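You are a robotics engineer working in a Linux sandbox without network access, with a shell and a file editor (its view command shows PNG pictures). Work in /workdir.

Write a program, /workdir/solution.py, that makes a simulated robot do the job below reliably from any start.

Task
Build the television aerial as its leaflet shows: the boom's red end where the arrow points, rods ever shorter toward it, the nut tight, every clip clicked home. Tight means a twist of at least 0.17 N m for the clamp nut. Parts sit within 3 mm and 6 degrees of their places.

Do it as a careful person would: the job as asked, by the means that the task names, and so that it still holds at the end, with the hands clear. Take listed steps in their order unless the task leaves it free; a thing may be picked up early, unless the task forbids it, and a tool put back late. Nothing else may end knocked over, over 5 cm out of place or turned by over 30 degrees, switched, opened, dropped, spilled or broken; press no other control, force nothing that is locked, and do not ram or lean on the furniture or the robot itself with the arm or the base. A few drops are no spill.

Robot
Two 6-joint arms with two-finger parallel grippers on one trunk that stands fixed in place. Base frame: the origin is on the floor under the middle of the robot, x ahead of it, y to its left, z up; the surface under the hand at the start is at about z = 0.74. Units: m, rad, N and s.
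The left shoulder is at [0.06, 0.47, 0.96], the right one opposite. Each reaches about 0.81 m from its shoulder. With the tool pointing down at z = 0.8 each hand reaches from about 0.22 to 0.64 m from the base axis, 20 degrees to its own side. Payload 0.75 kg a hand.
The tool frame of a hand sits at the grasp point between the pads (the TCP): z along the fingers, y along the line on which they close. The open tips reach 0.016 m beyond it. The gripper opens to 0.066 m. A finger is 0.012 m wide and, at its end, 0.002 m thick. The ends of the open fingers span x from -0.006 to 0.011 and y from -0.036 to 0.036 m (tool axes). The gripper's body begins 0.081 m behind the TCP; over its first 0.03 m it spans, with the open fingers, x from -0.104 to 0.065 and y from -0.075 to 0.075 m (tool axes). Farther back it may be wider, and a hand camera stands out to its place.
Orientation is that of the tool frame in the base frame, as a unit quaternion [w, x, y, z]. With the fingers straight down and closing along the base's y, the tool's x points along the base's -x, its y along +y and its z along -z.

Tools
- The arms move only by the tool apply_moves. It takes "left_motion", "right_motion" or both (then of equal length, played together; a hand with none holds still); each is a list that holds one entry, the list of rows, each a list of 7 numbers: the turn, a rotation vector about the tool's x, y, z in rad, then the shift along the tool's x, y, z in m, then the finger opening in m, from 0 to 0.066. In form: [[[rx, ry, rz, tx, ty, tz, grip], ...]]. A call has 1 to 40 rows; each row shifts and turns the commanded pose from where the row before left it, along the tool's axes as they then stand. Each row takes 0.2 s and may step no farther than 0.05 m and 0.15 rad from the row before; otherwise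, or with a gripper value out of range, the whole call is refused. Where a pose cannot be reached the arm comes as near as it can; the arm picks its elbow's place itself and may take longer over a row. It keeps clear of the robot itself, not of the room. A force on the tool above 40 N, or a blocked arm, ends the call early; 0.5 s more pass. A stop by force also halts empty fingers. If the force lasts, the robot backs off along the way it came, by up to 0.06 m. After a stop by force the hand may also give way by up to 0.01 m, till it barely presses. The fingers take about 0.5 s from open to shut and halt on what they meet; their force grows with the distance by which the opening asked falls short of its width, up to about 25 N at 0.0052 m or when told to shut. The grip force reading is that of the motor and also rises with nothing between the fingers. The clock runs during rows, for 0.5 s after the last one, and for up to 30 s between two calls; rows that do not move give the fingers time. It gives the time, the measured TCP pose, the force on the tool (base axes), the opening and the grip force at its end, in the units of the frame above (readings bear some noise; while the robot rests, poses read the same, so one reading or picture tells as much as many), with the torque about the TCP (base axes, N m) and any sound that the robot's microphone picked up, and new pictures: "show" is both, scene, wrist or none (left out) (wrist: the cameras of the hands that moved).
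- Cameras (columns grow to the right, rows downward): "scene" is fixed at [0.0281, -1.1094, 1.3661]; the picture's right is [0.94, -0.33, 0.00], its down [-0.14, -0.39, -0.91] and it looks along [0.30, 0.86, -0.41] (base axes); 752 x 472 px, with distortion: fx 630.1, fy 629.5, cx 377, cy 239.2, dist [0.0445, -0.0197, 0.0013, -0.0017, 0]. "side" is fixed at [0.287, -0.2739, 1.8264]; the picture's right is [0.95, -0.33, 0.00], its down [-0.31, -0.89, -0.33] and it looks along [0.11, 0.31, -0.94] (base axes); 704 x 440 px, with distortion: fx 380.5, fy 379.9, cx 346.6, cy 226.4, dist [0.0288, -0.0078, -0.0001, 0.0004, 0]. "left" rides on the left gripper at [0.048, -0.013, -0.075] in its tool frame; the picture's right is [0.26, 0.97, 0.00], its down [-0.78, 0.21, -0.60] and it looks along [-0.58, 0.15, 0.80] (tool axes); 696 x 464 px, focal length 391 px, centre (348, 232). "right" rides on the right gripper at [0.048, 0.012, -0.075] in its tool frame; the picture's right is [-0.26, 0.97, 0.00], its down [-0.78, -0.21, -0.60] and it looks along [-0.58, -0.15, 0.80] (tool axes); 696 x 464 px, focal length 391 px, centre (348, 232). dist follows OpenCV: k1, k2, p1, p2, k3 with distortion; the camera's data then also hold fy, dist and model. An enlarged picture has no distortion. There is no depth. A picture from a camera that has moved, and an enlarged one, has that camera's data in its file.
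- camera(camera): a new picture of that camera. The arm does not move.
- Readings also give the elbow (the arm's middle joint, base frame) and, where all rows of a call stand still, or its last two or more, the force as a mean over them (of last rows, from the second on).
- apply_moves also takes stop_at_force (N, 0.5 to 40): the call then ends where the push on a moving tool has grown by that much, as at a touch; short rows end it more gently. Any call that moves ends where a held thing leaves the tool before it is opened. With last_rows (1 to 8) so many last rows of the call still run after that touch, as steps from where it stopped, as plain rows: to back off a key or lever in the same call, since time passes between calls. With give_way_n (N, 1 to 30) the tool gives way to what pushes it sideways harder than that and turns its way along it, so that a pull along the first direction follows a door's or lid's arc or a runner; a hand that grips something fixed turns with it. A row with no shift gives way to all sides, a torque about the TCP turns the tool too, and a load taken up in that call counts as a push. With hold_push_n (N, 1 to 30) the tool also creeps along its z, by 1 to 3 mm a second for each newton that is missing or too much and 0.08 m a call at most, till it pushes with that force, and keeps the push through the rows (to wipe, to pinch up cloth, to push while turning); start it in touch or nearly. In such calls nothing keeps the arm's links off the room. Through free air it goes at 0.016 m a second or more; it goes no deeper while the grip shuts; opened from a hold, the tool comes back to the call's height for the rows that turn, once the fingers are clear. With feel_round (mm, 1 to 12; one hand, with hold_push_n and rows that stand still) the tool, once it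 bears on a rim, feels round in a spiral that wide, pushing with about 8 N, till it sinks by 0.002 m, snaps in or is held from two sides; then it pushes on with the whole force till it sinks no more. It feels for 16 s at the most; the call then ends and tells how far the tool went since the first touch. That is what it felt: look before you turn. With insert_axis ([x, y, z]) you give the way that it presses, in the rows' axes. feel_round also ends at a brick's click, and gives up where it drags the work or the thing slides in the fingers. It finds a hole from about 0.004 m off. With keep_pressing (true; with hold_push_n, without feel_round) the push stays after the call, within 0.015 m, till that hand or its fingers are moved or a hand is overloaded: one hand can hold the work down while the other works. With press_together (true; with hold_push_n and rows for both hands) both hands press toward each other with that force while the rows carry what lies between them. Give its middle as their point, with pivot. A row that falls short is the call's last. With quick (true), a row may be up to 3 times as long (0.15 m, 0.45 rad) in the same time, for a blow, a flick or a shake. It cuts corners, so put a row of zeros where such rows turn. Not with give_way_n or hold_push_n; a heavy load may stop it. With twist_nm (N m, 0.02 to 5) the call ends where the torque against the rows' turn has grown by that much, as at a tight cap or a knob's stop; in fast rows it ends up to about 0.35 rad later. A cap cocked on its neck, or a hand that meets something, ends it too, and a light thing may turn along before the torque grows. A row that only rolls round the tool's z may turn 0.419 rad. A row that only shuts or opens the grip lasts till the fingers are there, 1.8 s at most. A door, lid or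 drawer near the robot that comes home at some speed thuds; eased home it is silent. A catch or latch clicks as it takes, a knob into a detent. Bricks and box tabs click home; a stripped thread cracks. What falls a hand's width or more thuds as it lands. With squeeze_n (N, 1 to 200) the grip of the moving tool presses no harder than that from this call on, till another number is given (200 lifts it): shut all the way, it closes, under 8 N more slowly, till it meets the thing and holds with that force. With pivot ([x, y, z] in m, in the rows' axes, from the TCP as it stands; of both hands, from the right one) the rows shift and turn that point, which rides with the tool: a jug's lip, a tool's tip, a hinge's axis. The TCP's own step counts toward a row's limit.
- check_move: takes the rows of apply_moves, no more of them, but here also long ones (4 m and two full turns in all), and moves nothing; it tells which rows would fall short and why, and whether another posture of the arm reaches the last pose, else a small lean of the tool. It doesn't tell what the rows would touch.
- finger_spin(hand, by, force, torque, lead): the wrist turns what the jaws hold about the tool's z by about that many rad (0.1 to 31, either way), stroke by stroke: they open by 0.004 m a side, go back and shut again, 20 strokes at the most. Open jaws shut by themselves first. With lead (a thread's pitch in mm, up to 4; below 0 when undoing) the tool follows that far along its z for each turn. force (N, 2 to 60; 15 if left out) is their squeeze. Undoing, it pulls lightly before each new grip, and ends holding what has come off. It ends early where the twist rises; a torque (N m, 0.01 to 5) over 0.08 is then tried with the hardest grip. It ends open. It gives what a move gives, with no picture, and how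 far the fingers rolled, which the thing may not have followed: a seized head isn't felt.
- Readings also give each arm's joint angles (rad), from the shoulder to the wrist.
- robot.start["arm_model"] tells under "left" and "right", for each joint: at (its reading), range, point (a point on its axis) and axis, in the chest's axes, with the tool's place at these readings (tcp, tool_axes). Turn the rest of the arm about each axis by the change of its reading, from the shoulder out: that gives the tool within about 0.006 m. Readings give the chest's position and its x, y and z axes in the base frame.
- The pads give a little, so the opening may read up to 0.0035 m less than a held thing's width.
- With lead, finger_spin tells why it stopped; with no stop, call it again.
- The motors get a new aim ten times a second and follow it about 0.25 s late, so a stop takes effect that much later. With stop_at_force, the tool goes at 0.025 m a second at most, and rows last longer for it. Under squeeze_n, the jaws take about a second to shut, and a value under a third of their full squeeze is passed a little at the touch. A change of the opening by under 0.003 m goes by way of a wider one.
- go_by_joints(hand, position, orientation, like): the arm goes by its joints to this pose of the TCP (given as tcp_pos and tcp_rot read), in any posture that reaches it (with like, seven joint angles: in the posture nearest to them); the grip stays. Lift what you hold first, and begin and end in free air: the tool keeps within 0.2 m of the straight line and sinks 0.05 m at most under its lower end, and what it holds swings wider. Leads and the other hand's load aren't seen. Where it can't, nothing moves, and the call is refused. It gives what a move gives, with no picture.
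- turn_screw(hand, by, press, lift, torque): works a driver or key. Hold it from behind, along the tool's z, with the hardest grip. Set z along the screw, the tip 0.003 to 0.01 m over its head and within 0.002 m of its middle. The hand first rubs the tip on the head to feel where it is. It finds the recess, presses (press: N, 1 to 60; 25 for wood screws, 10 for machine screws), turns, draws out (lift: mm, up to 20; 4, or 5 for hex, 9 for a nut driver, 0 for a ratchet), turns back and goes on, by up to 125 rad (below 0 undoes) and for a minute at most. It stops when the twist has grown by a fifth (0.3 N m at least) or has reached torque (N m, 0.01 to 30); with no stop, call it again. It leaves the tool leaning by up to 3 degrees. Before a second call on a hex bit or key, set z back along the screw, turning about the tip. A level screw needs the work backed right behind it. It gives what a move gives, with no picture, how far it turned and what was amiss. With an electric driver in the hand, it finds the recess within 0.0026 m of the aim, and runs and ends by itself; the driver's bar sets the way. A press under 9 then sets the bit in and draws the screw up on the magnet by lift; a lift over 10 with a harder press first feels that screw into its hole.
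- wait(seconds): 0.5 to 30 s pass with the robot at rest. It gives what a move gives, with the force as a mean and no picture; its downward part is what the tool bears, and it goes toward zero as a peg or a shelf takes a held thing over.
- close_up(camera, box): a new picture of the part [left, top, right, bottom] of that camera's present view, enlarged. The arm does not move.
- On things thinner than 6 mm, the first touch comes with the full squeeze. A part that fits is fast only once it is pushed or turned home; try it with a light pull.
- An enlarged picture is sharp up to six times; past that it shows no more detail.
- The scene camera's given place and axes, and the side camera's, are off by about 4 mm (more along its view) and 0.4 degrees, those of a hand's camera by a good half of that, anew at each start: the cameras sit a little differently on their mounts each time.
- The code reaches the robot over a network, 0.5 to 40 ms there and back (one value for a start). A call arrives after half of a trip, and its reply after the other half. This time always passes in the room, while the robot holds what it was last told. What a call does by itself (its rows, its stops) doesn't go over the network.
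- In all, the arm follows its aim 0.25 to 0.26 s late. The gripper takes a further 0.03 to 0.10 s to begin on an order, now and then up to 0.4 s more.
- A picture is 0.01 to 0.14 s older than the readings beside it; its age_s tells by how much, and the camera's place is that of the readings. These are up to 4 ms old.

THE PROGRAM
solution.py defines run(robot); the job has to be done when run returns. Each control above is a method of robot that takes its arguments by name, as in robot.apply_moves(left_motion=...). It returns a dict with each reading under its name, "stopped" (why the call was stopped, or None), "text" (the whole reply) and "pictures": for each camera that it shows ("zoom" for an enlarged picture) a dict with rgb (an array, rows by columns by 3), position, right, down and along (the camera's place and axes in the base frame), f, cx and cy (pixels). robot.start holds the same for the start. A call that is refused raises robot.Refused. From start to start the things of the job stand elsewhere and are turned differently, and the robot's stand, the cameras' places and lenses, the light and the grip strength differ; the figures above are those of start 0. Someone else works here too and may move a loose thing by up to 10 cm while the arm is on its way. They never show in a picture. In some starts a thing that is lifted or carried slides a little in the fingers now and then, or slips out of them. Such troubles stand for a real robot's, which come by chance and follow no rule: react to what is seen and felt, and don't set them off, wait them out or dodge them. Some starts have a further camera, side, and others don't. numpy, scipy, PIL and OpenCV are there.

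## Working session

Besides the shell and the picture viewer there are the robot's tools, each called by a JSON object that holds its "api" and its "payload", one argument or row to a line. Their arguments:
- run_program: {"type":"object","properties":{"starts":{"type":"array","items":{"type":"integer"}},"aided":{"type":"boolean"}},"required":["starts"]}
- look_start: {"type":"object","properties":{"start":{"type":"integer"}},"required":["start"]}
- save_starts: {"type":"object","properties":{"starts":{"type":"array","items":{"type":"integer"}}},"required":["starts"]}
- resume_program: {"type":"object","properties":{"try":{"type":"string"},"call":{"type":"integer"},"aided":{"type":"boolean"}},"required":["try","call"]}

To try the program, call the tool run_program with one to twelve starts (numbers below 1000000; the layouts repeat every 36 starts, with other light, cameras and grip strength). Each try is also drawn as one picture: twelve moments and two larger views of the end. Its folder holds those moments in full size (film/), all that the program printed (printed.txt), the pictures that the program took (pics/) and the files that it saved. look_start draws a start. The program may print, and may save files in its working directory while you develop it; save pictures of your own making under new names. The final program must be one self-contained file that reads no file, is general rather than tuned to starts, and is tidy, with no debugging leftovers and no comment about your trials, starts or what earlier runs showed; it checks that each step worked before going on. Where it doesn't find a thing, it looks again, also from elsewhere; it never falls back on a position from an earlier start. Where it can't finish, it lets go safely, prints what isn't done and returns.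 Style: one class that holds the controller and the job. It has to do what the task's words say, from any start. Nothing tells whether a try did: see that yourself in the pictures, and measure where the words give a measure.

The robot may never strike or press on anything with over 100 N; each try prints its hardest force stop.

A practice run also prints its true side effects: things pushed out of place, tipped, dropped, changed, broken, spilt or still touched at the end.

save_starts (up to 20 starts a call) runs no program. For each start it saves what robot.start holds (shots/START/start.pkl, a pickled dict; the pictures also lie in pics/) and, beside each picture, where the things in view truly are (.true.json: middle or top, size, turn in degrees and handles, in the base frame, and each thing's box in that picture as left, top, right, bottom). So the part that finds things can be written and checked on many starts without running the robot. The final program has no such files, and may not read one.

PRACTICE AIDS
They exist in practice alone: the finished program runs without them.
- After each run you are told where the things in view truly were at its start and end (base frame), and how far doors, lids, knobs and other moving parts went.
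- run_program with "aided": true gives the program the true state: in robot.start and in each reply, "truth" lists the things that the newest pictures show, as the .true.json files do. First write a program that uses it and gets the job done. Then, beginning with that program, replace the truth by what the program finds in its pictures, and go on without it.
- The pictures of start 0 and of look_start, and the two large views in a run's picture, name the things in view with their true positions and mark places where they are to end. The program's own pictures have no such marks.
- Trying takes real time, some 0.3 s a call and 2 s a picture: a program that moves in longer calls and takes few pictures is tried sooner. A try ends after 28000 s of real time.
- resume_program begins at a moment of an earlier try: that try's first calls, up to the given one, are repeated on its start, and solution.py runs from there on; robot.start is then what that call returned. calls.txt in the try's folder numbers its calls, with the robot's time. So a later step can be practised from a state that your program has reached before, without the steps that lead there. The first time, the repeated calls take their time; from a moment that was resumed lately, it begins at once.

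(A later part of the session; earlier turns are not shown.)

{"api": "run_program", "payload": {
  "starts": [2,4,9,16,17,18,19,6,8,12,10,7]
}}

```text
start 2: the program ran to its end; ended at 41 s after 14 calls; force stops 0; side effects: none; picture: runs/033_start2/film.png
truly, at the start (base frame, m): aerial foot middle [0.505, 0.04, 0.784], turned -90.0 degrees; aerial boom middle [0.31, -0.094, 0.763], turned -95.0 degrees; washer middle [0.335, -0.328, 0.757], turned -90.0 degrees; balun board middle [0.373, -0.448, 0.748], turned 138.0 degrees; clamp nut middle [0.37, -0.182, 0.748], turned 10.0 degrees; gain knob middle [0.495, -0.442, 0.748], turned 120.0 degrees; brown director middle [0.475, 0.217, 0.75], turned 84.0 degrees; red director middle [0.363, 0.382, 0.758], turned 167.0 degrees; orange director middle [0.6, 0.348, 0.758], turned 0.0 degrees; yellow director middle [0.32, 0.348, 0.758], turned 0.0 degrees; green director middle [0.601, 0.189, 0.75], turned -9.0 degrees; blue director middle [0.657, 0.236, 0.75], turned 165.0 degrees; purple director middle [0.41, 0.11, 0.75], turned 166.0 degrees; grey director middle [0.282, 0.258, 0.75], turned -3.0 degrees; folded dipole middle [0.485, -0.188, 0.75], turned -160.0 degrees; dipole cover middle [0.315, -0.397, 0.758], turned 11.0 degrees
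truly, at the end (base frame, m): aerial foot middle [0.505, 0.04, 0.784], turned -90.0 degrees; aerial boom middle [0.31, -0.094, 0.763], turned -95.0 degrees; balun board middle [0.373, -0.448, 0.748], turned 138.0 degrees; clamp nut middle [0.37, -0.182, 0.748], turned 10.0 degrees; gain knob middle [0.495, -0.442, 0.748], turned 120.0 degrees; brown director middle [0.475, 0.217, 0.75], turned 84.0 degrees; red director middle [0.363, 0.382, 0.758], turned 167.0 degrees; orange director middle [0.6, 0.348, 0.758], turned 0.0 degrees; yellow director middle [0.32, 0.348, 0.758], turned 0.0 degrees; green director middle [0.601, 0.189, 0.75], turned -9.0 degrees; blue director middle [0.657, 0.236, 0.75], turned 165.0 degrees; purple director middle [0.41, 0.11, 0.75], turned 166.0 degrees; grey director middle [0.282, 0.258, 0.75], turned -3.0 degrees; folded dipole middle [0.485, -0.188, 0.75], turned -160.0 degrees; dipole cover middle [0.315, -0.397, 0.758], turned 11.0 degrees; reflector bracket middle [0.429, -0.362, 0.783], turned -110.0 degrees

start 4: the program ran to its end; ended at 41 s after 14 calls; force stops 0; side effects: none; picture: runs/033_start4/film.png
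truly, at the start (base frame, m): aerial foot middle [0.538, -0.069, 0.784], turned 177.0 degrees; aerial boom middle [0.345, -0.098, 0.763], turned -99.0 degrees; washer middle [0.335, -0.428, 0.757], turned -90.0 degrees; balun board middle [0.43, -0.36, 0.756], turned 65.0 degrees; clamp nut middle [0.58, -0.163, 0.748], turned 6.0 degrees; gain knob middle [0.63, -0.311, 0.748], turned -94.0 degrees; brown director middle [0.518, 0.24, 0.758], turned 176.0 degrees; red director middle [0.4, 0.248, 0.758], turned 0.0 degrees; orange director middle [0.704, 0.209, 0.75], turned -121.0 degrees; yellow director middle [0.466, 0.084, 0.75], turned -164.0 degrees; green director middle [0.698, 0.33, 0.75], turned 95.0 degrees; blue director middle [0.576, 0.238, 0.758], turned 9.0 degrees; purple director middle [0.307, 0.242, 0.758], turned -175.0 degrees; grey director middle [0.368, 0.202, 0.758], turned 172.0 degrees; folded dipole middle [0.5, -0.428, 0.758], turned 0.0 degrees; dipole cover middle [0.412, -0.527, 0.756], turned -71.0 degrees
truly, at the end (base frame, m): aerial foot middle [0.538, -0.069, 0.784], turned 177.0 degrees; aerial boom middle [0.345, -0.098, 0.763], turned -99.0 degrees; washer middle [0.335, -0.428, 0.757], turned -90.0 degrees; balun board middle [0.43, -0.36, 0.756], turned 65.0 degrees; clamp nut middle [0.58, -0.163, 0.748], turned 6.0 degrees; gain knob middle [0.63, -0.311, 0.748], turned -94.0 degrees; brown director middle [0.518, 0.24, 0.758], turned 176.0 degrees; red director middle [0.4, 0.248, 0.758], turned 0.0 degrees; orange director middle [0.704, 0.209, 0.75], turned -121.0 degrees; yellow director middle [0.466, 0.084, 0.75], turned -164.0 degrees; green director middle [0.698, 0.33, 0.75], turned 95.0 degrees;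 blue director middle [0.576, 0.238, 0.758], turned 9.0 degrees; purple director middle [0.307, 0.242, 0.758], turned -175.0 degrees; grey director middle [0.368, 0.202, 0.758], turned 172.0 degrees; folded dipole middle [0.5, -0.428, 0.758], turned 0.0 degrees; dipole cover middle [0.412, -0.527, 0.756], turned -71.0 degrees

start 9: the program ran to its end; ended at 41 s after 14 calls; force stops 0; side effects: none; picture: runs/033_start9/film.png
truly, at the start (base frame, m): aerial foot middle [0.543, 0.026, 0.784], turned 165.0 degrees; aerial boom middle [0.316, 0.013, 0.763], turned -94.0 degrees; washer middle [0.335, -0.328, 0.757], turned -90.0 degrees; balun board middle [0.377, -0.319, 0.756], turned 53.0 degrees; clamp nut middle [0.467, -0.307, 0.756], turned 132.0 degrees; gain knob middle [0.329, -0.414, 0.756], turned -143.0 degrees; brown director middle [0.672, 0.2, 0.75], turned 169.0 degrees; red director middle [0.4, 0.348, 0.758], turned 0.0 degrees; orange director middle [0.6, 0.348, 0.758], turned 0.0 degrees; yellow director middle [0.518, 0.181, 0.75], turned -100.0 degrees; green director middle [0.554, 0.402, 0.758], turned -13.0 degrees; blue director middle [0.684, 0.413, 0.75], turned 152.0 degrees; purple director middle [0.545, 0.224, 0.75], turned 89.0 degrees; grey director middle [0.41, 0.23, 0.75], turned 81.0 degrees; folded dipole middle [0.549, -0.162, 0.75], turned -156.0 degrees; dipole cover middle [0.464, -0.428, 0.757], turned 34.0 degrees
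truly, at the end (base frame, m): aerial foot middle [0.543, 0.026, 0.784], turned 165.0 degrees; aerial boom middle [0.316, 0.013, 0.763], turned -94.0 degrees; washer middle [0.335, -0.328, 0.757], turned -90.0 degrees; balun board middle [0.377, -0.319, 0.756], turned 53.0 degrees; clamp nut middle [0.467, -0.307, 0.756], turned 132.0 degrees; gain knob middle [0.329, -0.414, 0.756], turned -143.0 degrees; brown director middle [0.672, 0.2, 0.75], turned 169.0 degrees; red director middle [0.4, 0.348, 0.758], turned 0.0 degrees; orange director middle [0.6, 0.348, 0.758], turned 0.0 degrees; yellow director middle [0.518, 0.181, 0.75], turned -100.0 degrees; green director middle [0.554, 0.402, 0.758], turned -13.0 degrees; blue director middle [0.684, 0.413, 0.75], turned 152.0 degrees; purple director middle [0.545, 0.224, 0.75], turned 89.0 degrees; grey director middle [0.41, 0.23, 0.75], turned 81.0 degrees; folded dipole middle [0.549, -0.162, 0.75], turned -156.0 degrees; dipole cover middle [0.464, -0.428, 0.757], turned 34.0 degrees

start 16: the program ran to its end; ended at 40 s after 14 calls; force stops 0; side effects: none; picture: runs/033_start16/film.png
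truly, at the start (base frame, m): aerial foot middle [0.487, -0.053, 0.784], turned 14.0 degrees; aerial boom middle [0.329, -0.045, 0.763], turned -92.0 degrees; washer middle [0.335, -0.378, 0.757], turned -90.0 degrees; balun board middle [0.558, -0.367, 0.756], turned 73.0 degrees; clamp nut middle [0.397, -0.437, 0.756], turned -177.0 degrees; gain knob middle [0.393, -0.263, 0.748], turned -52.0 degrees; brown director middle [0.52, 0.298, 0.758], turned 0.0 degrees; red director middle [0.422, 0.352, 0.758], turned -164.0 degrees; orange director middle [0.691, 0.28, 0.75], turned -33.0 degrees; yellow director middle [0.4, 0.119, 0.75], turned -1.0 degrees; green director middle [0.362, 0.395, 0.756], turned -14.0 degrees; blue director middle [0.555, 0.229, 0.758], turned -175.0 degrees; purple director middle [0.313, 0.395, 0.755], turned -178.0 degrees; grey director middle [0.566, 0.137, 0.75], turned -84.0 degrees; folded dipole middle [0.489, -0.232, 0.75], turned 18.0 degrees; dipole cover middle [0.406, -0.205, 0.75], turned -180.0 degrees
truly, at the end (base frame, m): aerial foot middle [0.487, -0.053, 0.784], turned 14.0 degrees; aerial boom middle [0.329, -0.045, 0.763], turned -92.0 degrees; washer middle [0.335, -0.378, 0.757], turned -90.0 degrees; balun board middle [0.558, -0.367, 0.756], turned 73.0 degrees; clamp nut middle [0.397, -0.437, 0.756], turned -177.0 degrees; gain knob middle [0.393, -0.263, 0.748], turned -52.0 degrees; brown director middle [0.52, 0.298, 0.758], turned 0.0 degrees; red director middle [0.422, 0.352, 0.758], turned -164.0 degrees; orange director middle [0.691, 0.28, 0.75], turned -33.0 degrees; yellow director middle [0.4, 0.119, 0.75], turned -1.0 degrees; green director middle [0.362, 0.395, 0.756], turned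 -14.0 degrees; blue director middle [0.555, 0.229, 0.758], turned -175.0 degrees; purple director middle [0.313, 0.395, 0.755], turned -178.0 degrees; grey director middle [0.566, 0.137, 0.75], turned -84.0 degrees; folded dipole middle [0.489, -0.232, 0.75], turned 18.0 degrees; dipole cover middle [0.406, -0.205, 0.75], turned -180.0 degrees

start 17: the program ran to its end; ended at 41 s after 14 calls; force stops 0; side effects: none; picture: runs/033_start17/film.png
truly, at the start (base frame, m): aerial foot middle [0.546, 0.051, 0.784], turned 92.0 degrees; aerial boom middle [0.339, 0.001, 0.763], turned 95.0 degrees; washer middle [0.332, -0.334, 0.757], turned -94.0 degrees; balun board middle [0.323, -0.399, 0.756], turned 33.0 degrees; clamp nut middle [0.405, -0.142, 0.748], turned -45.0 degrees; gain knob middle [0.296, -0.339, 0.756], turned 80.0 degrees; brown director middle [0.598, 0.195, 0.75], turned -75.0 degrees; red director middle [0.413, 0.358, 0.758], turned 1.0 degrees; orange director middle [0.57, 0.375, 0.758], turned -179.0 degrees; yellow director middle [0.348, 0.416, 0.758], turned 12.0 degrees; green director middle [0.456, 0.41, 0.758], turned -174.0 degrees; blue director middle [0.697, 0.39, 0.75], turned -53.0 degrees; purple director middle [0.407, 0.185, 0.75], turned 9.0 degrees; grey director middle [0.33, 0.291, 0.758], turned 45.0 degrees; folded dipole middle [0.513, -0.272, 0.758], turned 178.0 degrees; dipole cover middle [0.592, -0.178, 0.75], turned 25.0 degrees
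truly, at the end (base frame, m): aerial foot middle [0.546, 0.051, 0.784], turned 92.0 degrees; aerial boom middle [0.339, 0.001, 0.763], turned 95.0 degrees; washer middle [0.332, -0.334, 0.757], turned -94.0 degrees; balun board middle [0.323, -0.399, 0.756], turned 33.0 degrees; clamp nut middle [0.405, -0.142, 0.748], turned -45.0 degrees; gain knob middle [0.296, -0.339, 0.756], turned 80.0 degrees; brown director middle [0.598, 0.195, 0.75], turned -75.0 degrees; red director middle [0.413, 0.358, 0.758], turned 1.0 degrees; orange director middle [0.57, 0.375, 0.758], turned -179.0 degrees; yellow director middle [0.348, 0.416, 0.758], turned 12.0 degrees; green director middle [0.456, 0.41, 0.758], turned -174.0 degrees; blue director middle [0.697, 0.39, 0.75], turned -53.0 degrees; purple director middle [0.407, 0.185, 0.75], turned 9.0 degrees; grey director middle [0.33, 0.291, 0.758], turned 45.0 degrees; folded dipole middle [0.513, -0.272, 0.758], turned 178.0 degrees; dipole cover middle [0.592, -0.178, 0.75], turned 25.0 degrees

start 18: the program ran to its end; ended at 40 s after 14 calls; force stops 0; side effects: none; picture: runs/033_start18/film.png
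truly, at the start (base frame, m): aerial foot middle [0.482, -0.253, 0.784], turned 8.0 degrees; aerial boom middle [0.315, -0.104, 0.763], turned -95.0 degrees; washer middle [0.333, -0.437, 0.757], turned -90.0 degrees; balun board middle [0.289, -0.475, 0.755], turned 34.0 degrees; clamp nut middle [0.306, -0.398, 0.756], turned 46.0 degrees; gain knob middle [0.36, -0.523, 0.756], turned -38.0 degrees; brown director middle [0.353, 0.234, 0.758], turned 4.0 degrees; red director middle [0.69, 0.259, 0.75], turned -92.0 degrees; orange director middle [0.452, 0.05, 0.75], turned -80.0 degrees; yellow director middle [0.32, 0.32, 0.758], turned 1.0 degrees; green director middle [0.577, 0.341, 0.75], turned -108.0 degrees; blue director middle [0.642, 0.171, 0.75], turned -126.0 degrees; purple director middle [0.405, 0.301, 0.758], turned -175.0 degrees; grey director middle [0.467, -0.074, 0.75], turned -67.0 degrees; folded dipole middle [0.498, -0.439, 0.758], turned 0.0 degrees; dipole cover middle [0.434, -0.456, 0.758], turned -165.0 degrees
truly, at the end (base frame, m): aerial foot middle [0.482, -0.253, 0.784], turned 8.0 degrees; aerial boom middle [0.315, -0.104, 0.763], turned -95.0 degrees; washer middle [0.333, -0.437, 0.757], turned -90.0 degrees; balun board middle [0.289, -0.475, 0.755], turned 34.0 degrees; clamp nut middle [0.306, -0.398, 0.756], turned 46.0 degrees; gain knob middle [0.36, -0.523, 0.756], turned -38.0 degrees; brown director middle [0.353, 0.234, 0.758], turned 4.0 degrees; red director middle [0.69, 0.259, 0.75], turned -92.0 degrees; orange director middle [0.452, 0.05, 0.75], turned -80.0 degrees; yellow director middle [0.32, 0.32, 0.758], turned 1.0 degrees; green director middle [0.577, 0.341, 0.75], turned -108.0 degrees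; blue director middle [0.642, 0.171, 0.75], turned -126.0 degrees; purple director middle [0.405, 0.301, 0.758], turned -175.0 degrees; grey director middle [0.467, -0.074, 0.75], turned -67.0 degrees; folded dipole middle [0.498, -0.439, 0.758], turned 0.0 degrees; dipole cover middle [0.434, -0.456, 0.758], turned -165.0 degrees

start 19: the program ran to its end; ended at 41 s after 14 calls; force stops 0; side effects: none; picture: runs/033_start19/film.png
truly, at the start (base frame, m): aerial foot middle [0.571, 0.076, 0.784], turned 30.0 degrees; aerial boom middle [0.314, -0.004, 0.763], turned -86.0 degrees; washer middle [0.343, -0.336, 0.757], turned -91.0 degrees; balun board middle [0.403, -0.117, 0.748], turned 50.0 degrees; clamp nut middle [0.413, -0.356, 0.756], turned 126.0 degrees; gain knob middle [0.611, -0.232, 0.748], turned 90.0 degrees; brown director middle [0.52, 0.348, 0.758], turned 0.0 degrees; red director middle [0.388, 0.446, 0.756], turned 13.0 degrees; orange director middle [0.699, 0.412, 0.75], turned 67.0 degrees; yellow director middle [0.31, 0.37, 0.758], turned -163.0 degrees; green director middle [0.48, 0.348, 0.758], turned 0.0 degrees; blue director middle [0.56, 0.348, 0.758], turned 0.0 degrees; purple director middle [0.4, 0.208, 0.75], turned -46.0 degrees; grey director middle [0.44, 0.348, 0.758], turned 0.0 degrees; folded dipole middle [0.508, -0.337, 0.758], turned -1.0 degrees; dipole cover middle [0.38, -0.409, 0.758], turned -90.0 degrees
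truly, at the end (base frame, m): aerial foot middle [0.571, 0.076, 0.784], turned 30.0 degrees; aerial boom middle [0.314, -0.004, 0.763], turned -86.0 degrees; washer middle [0.343, -0.336, 0.757], turned -91.0 degrees; balun board middle [0.403, -0.117, 0.748], turned 50.0 degrees; clamp nut middle [0.413, -0.356, 0.756], turned 126.0 degrees; gain knob middle [0.611, -0.232, 0.748], turned 90.0 degrees; brown director middle [0.52, 0.348, 0.758], turned 0.0 degrees; red director middle [0.388, 0.446, 0.756], turned 13.0 degrees; orange director middle [0.699, 0.412, 0.75], turned 67.0 degrees; yellow director middle [0.31, 0.37, 0.758], turned -163.0 degrees; green director middle [0.48, 0.348, 0.758], turned 0.0 degrees; blue director middle [0.56, 0.348, 0.758], turned 0.0 degrees; purple director middle [0.4, 0.208, 0.75], turned -46.0 degrees; grey director middle [0.44, 0.348, 0.758], turned 0.0 degrees; folded dipole middle [0.508, -0.337, 0.758], turned -1.0 degrees; dipole cover middle [0.38, -0.409, 0.758], turned -90.0 degrees

start 6: the program ran to its end; ended at 40 s after 14 calls; force stops 0; side effects: none; picture: runs/033_start6/film.png
truly, at the start (base frame, m): aerial foot middle [0.543, -0.106, 0.784], turned -22.0 degrees; aerial boom middle [0.313, -0.094, 0.763], turned -85.0 degrees; balun board middle [0.387, -0.535, 0.752], turned -22.0 degrees; clamp nut middle [0.396, -0.305, 0.748], turned -106.0 degrees; gain knob middle [0.466, -0.344, 0.756], turned -40.0 degrees; brown director middle [0.394, 0.153, 0.756], turned 8.0 degrees; red director middle [0.357, 0.355, 0.746], turned -81.0 degrees; orange director middle [0.576, 0.23, 0.758], turned -21.0 degrees; yellow director middle [0.524, 0.087, 0.75], turned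 119.0 degrees; green director middle [0.685, 0.193, 0.75], turned -94.0 degrees; blue director middle [0.494, 0.306, 0.758], turned 24.0 degrees; purple director middle [0.647, 0.29, 0.746], turned 171.0 degrees; grey director middle [0.444, 0.251, 0.758], turned 1.0 degrees; folded dipole middle [0.454, -0.543, 0.75], turned 9.0 degrees; dipole cover middle [0.461, -0.283, 0.75], turned 171.0 degrees; reflector bracket middle [0.54, -0.235, 0.775], turned 149.0 degrees
truly, at the end (base frame, m): aerial foot middle [0.543, -0.106, 0.784], turned -22.0 degrees; aerial boom middle [0.313, -0.094, 0.763], turned -85.0 degrees; balun board middle [0.387, -0.535, 0.752], turned -22.0 degrees; clamp nut middle [0.396, -0.305, 0.748], turned -106.0 degrees; gain knob middle [0.466, -0.344, 0.756], turned -40.0 degrees; brown director middle [0.394, 0.153, 0.756], turned 8.0 degrees; red director middle [0.357, 0.355, 0.746], turned -81.0 degrees; orange director middle [0.576, 0.23, 0.758], turned -21.0 degrees; yellow director middle [0.524, 0.087, 0.75], turned 119.0 degrees; green director middle [0.685, 0.193, 0.75], turned -94.0 degrees; blue director middle [0.494, 0.306, 0.758], turned 24.0 degrees; purple director middle [0.647, 0.29, 0.746], turned 171.0 degrees; grey director middle [0.444, 0.251, 0.758], turned 1.0 degrees; folded dipole middle [0.454, -0.543, 0.75], turned 9.0 degrees; dipole cover middle [0.461, -0.283, 0.75], turned 171.0 degrees; reflector bracket middle [0.54, -0.235, 0.775], turned 149.0 degrees

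start 8: the program ran to its end; ended at 39 s after 14 calls; force stops 0; side effects: none; picture: runs/033_start8/film.png
truly, at the start (base frame, m): aerial foot middle [0.573, -0.188, 0.784], turned 52.0 degrees; aerial boom middle [0.271, -0.075, 0.747], turned -91.0 degrees; washer middle [0.335, -0.478, 0.757], turned -90.0 degrees; balun board middle [0.671, -0.333, 0.748], turned 173.0 degrees; clamp nut middle [0.304, -0.377, 0.752], turned -3.0 degrees; gain knob middle [0.34, -0.576, 0.752], turned -12.0 degrees; brown director middle [0.519, 0.263, 0.758], turned 121.0 degrees; red director middle [0.388, 0.147, 0.758], turned -59.0 degrees; orange director middle [0.413, 0.009, 0.75], turned 26.0 degrees; yellow director middle [0.354, 0.285, 0.757], turned -166.0 degrees; green director middle [0.562, 0.039, 0.75], turned -166.0 degrees; blue director middle [0.701, 0.21, 0.75], turned 76.0 degrees; purple director middle [0.507, 0.037, 0.75], turned 11.0 degrees; grey director middle [0.637, 0.039, 0.75], turned -178.0 degrees; folded dipole middle [0.409, -0.33, 0.75], turned 173.0 degrees; dipole cover middle [0.488, -0.582, 0.756], turned 35.0 degrees
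truly, at the end (base frame, m): aerial foot middle [0.573, -0.188, 0.784], turned 52.0 degrees; aerial boom middle [0.271, -0.075, 0.747], turned -91.0 degrees; washer middle [0.335, -0.478, 0.757], turned -90.0 degrees; balun board middle [0.671, -0.333, 0.748], turned 173.0 degrees; clamp nut middle [0.304, -0.377, 0.752], turned -3.0 degrees; gain knob middle [0.34, -0.576, 0.752], turned -12.0 degrees; brown director middle [0.519, 0.263, 0.758], turned 121.0 degrees; red director middle [0.388, 0.147, 0.758], turned -59.0 degrees; orange director middle [0.413, 0.009, 0.75], turned 26.0 degrees; yellow director middle [0.354, 0.285, 0.757], turned -166.0 degrees; green director middle [0.562, 0.039, 0.75], turned -166.0 degrees; blue director middle [0.701, 0.21, 0.75], turned 76.0 degrees; purple director middle [0.507, 0.037, 0.75], turned 11.0 degrees; grey director middle [0.637, 0.039, 0.75], turned -178.0 degrees; folded dipole middle [0.409, -0.33, 0.75], turned 173.0 degrees; dipole cover middle [0.488, -0.582, 0.756], turned 35.0 degrees

start 12: the program ran to its end; ended at 40 s after 14 calls; force stops 0; side effects: none; picture: runs/033_start12/film.png
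truly, at the start (base frame, m): aerial foot middle [0.58, -0.104, 0.784], turned -40.0 degrees; aerial boom middle [0.38, 0.006, 0.747], turned -92.0 degrees; washer middle [0.336, -0.321, 0.757], turned -90.0 degrees; balun board middle [0.43, -0.064, 0.748], turned -78.0 degrees; clamp nut middle [0.333, -0.216, 0.75], turned -177.0 degrees; gain knob middle [0.297, -0.38, 0.756], turned -62.0 degrees; brown director middle [0.457, 0.417, 0.758], turned -170.0 degrees; red director middle [0.35, 0.433, 0.758], turned 93.0 degrees; orange director middle [0.647, 0.303, 0.75], turned -137.0 degrees; yellow director middle [0.321, 0.326, 0.758], turned -177.0 degrees; green director middle [0.614, 0.064, 0.75], turned 102.0 degrees; blue director middle [0.428, 0.189, 0.75], turned 10.0 degrees; purple director middle [0.36, 0.348, 0.758], turned 0.0 degrees; grey director middle [0.614, 0.198, 0.75], turned -95.0 degrees; folded dipole middle [0.501, -0.321, 0.758], turned 0.0 degrees; dipole cover middle [0.362, -0.391, 0.758], turned 87.0 degrees
truly, at the end (base frame, m): aerial foot middle [0.58, -0.104, 0.784], turned -40.0 degrees; aerial boom middle [0.38, 0.006, 0.747], turned -92.0 degrees; washer middle [0.336, -0.321, 0.757], turned -90.0 degrees; balun board middle [0.43, -0.064, 0.748], turned -78.0 degrees; clamp nut middle [0.333, -0.216, 0.75], turned -177.0 degrees; gain knob middle [0.297, -0.38, 0.756], turned -62.0 degrees; brown director middle [0.457, 0.417, 0.758], turned -170.0 degrees; red director middle [0.35, 0.433, 0.758], turned 93.0 degrees; orange director middle [0.647, 0.303, 0.75], turned -137.0 degrees; yellow director middle [0.321, 0.326, 0.758], turned -177.0 degrees; green director middle [0.614, 0.064, 0.75], turned 102.0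 degrees; blue director middle [0.428, 0.189, 0.75], turned 10.0 degrees; purple director middle [0.36, 0.348, 0.758], turned 0.0 degrees; grey director middle [0.614, 0.198, 0.75], turned -95.0 degrees; folded dipole middle [0.501, -0.321, 0.758], turned 0.0 degrees; dipole cover middle [0.362, -0.391, 0.758], turned 87.0 degrees

start 10: the program ran to its end; ended at 40 s after 14 calls; force stops 0; side effects: none; picture: runs/033_start10/film.png
truly, at the start (base frame, m): aerial foot middle [0.545, -0.074, 0.784], turned 3.0 degrees; aerial boom middle [0.361, -0.08, 0.757], turned -86.0 degrees; washer middle [0.335, -0.428, 0.757], turned -90.0 degrees; balun board middle [0.482, -0.197, 0.748], turned -44.0 degrees; clamp nut middle [0.456, -0.317, 0.748], turned 94.0 degrees; gain knob middle [0.444, -0.255, 0.748], turned 137.0 degrees; brown director middle [0.495, 0.075, 0.75], turned -139.0 degrees; red director middle [0.592, 0.239, 0.758], turned 1.0 degrees; orange director middle [0.712, 0.237, 0.75], turned 141.0 degrees; yellow director middle [0.318, 0.251, 0.758], turned -1.0 degrees; green director middle [0.478, 0.248, 0.758], turned -1.0 degrees; blue director middle [0.613, 0.35, 0.746], turned -86.0 degrees; purple director middle [0.352, 0.311, 0.758], turned 4.0 degrees; grey director middle [0.402, 0.31, 0.758], turned 17.0 degrees; folded dipole middle [0.5, -0.428, 0.758], turned 0.0 degrees; dipole cover middle [0.4, -0.535, 0.755], turned 5.0 degrees
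truly, at the end (base frame, m): aerial foot middle [0.545, -0.074, 0.784], turned 3.0 degrees; aerial boom middle [0.361, -0.08, 0.757], turned -86.0 degrees; washer middle [0.335, -0.428, 0.757], turned -90.0 degrees; balun board middle [0.482, -0.197, 0.748], turned -44.0 degrees; clamp nut middle [0.456, -0.317, 0.748], turned 94.0 degrees; gain knob middle [0.444, -0.255, 0.748], turned 137.0 degrees; brown director middle [0.495, 0.075, 0.75], turned -139.0 degrees; red director middle [0.592, 0.239, 0.758], turned 1.0 degrees; orange director middle [0.712, 0.237, 0.75], turned 141.0 degrees; yellow director middle [0.318, 0.251, 0.758], turned -1.0 degrees; green director middle [0.478, 0.248, 0.758], turned -1.0 degrees; blue director middle [0.613, 0.35, 0.746], turned -86.0 degrees; purple director middle [0.352, 0.311, 0.758], turned 4.0 degrees; grey director middle [0.402, 0.31, 0.758], turned 17.0 degrees; folded dipole middle [0.5, -0.428, 0.758], turned 0.0 degrees; dipole cover middle [0.4, -0.535, 0.755], turned 5.0 degrees

start 7: the program ran to its end; ended at 41 s after 14 calls; force stops 0; side effects: none; picture: runs/033_start7/film.png
truly, at the start (base frame, m): aerial foot middle [0.562, 0.075, 0.784], turned 44.0 degrees; aerial boom middle [0.318, 0.108, 0.763], turned -91.0 degrees; washer middle [0.335, -0.228, 0.757], turned -90.0 degrees; balun board middle [0.387, 0.039, 0.748], turned -119.0 degrees; clamp nut middle [0.566, -0.102, 0.748], turned 33.0 degrees; gain knob middle [0.422, -0.043, 0.748], turned 154.0 degrees; brown director middle [0.695, 0.467, 0.75], turned 171.0 degrees; red director middle [0.484, 0.382, 0.758], turned 174.0 degrees; orange director middle [0.61, 0.294, 0.75], turned 143.0 degrees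; yellow director middle [0.298, 0.543, 0.756], turned -167.0 degrees; green director middle [0.468, 0.234, 0.75], turned 87.0 degrees; blue director middle [0.611, 0.511, 0.758], turned 168.0 degrees; purple director middle [0.374, 0.425, 0.758], turned -110.0 degrees; grey director middle [0.441, 0.548, 0.751], turned 117.0 degrees; folded dipole middle [0.5, -0.228, 0.758], turned 0.0 degrees; dipole cover middle [0.442, -0.337, 0.755], turned 7.0 degrees
truly, at the end (base frame, m): aerial foot middle [0.562, 0.075, 0.784], turned 44.0 degrees; aerial boom middle [0.318, 0.108, 0.763], turned -91.0 degrees; balun board middle [0.387, 0.039, 0.748], turned -119.0 degrees; clamp nut middle [0.566, -0.102, 0.748], turned 33.0 degrees; gain knob middle [0.422, -0.043, 0.748], turned 154.0 degrees; brown director middle [0.695, 0.467, 0.75], turned 171.0 degrees; red director middle [0.484, 0.382, 0.758], turned 174.0 degrees; orange director middle [0.61, 0.294, 0.75], turned 143.0 degrees; yellow director middle [0.298, 0.543, 0.756], turned -167.0 degrees; green director middle [0.468, 0.234, 0.75], turned 87.0 degrees; blue director middle [0.611, 0.511, 0.758], turned 168.0 degrees; purple director middle [0.374, 0.425, 0.758], turned -110.0 degrees; grey director middle [0.441, 0.548, 0.751], turned 117.0 degrees; folded dipole middle [0.5, -0.228, 0.758], turned 0.0 degrees; dipole cover middle [0.442, -0.337, 0.755], turned 7.0 degrees; reflector bracket middle [0.303, -0.342, 0.775], turned -70.0 degrees
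```

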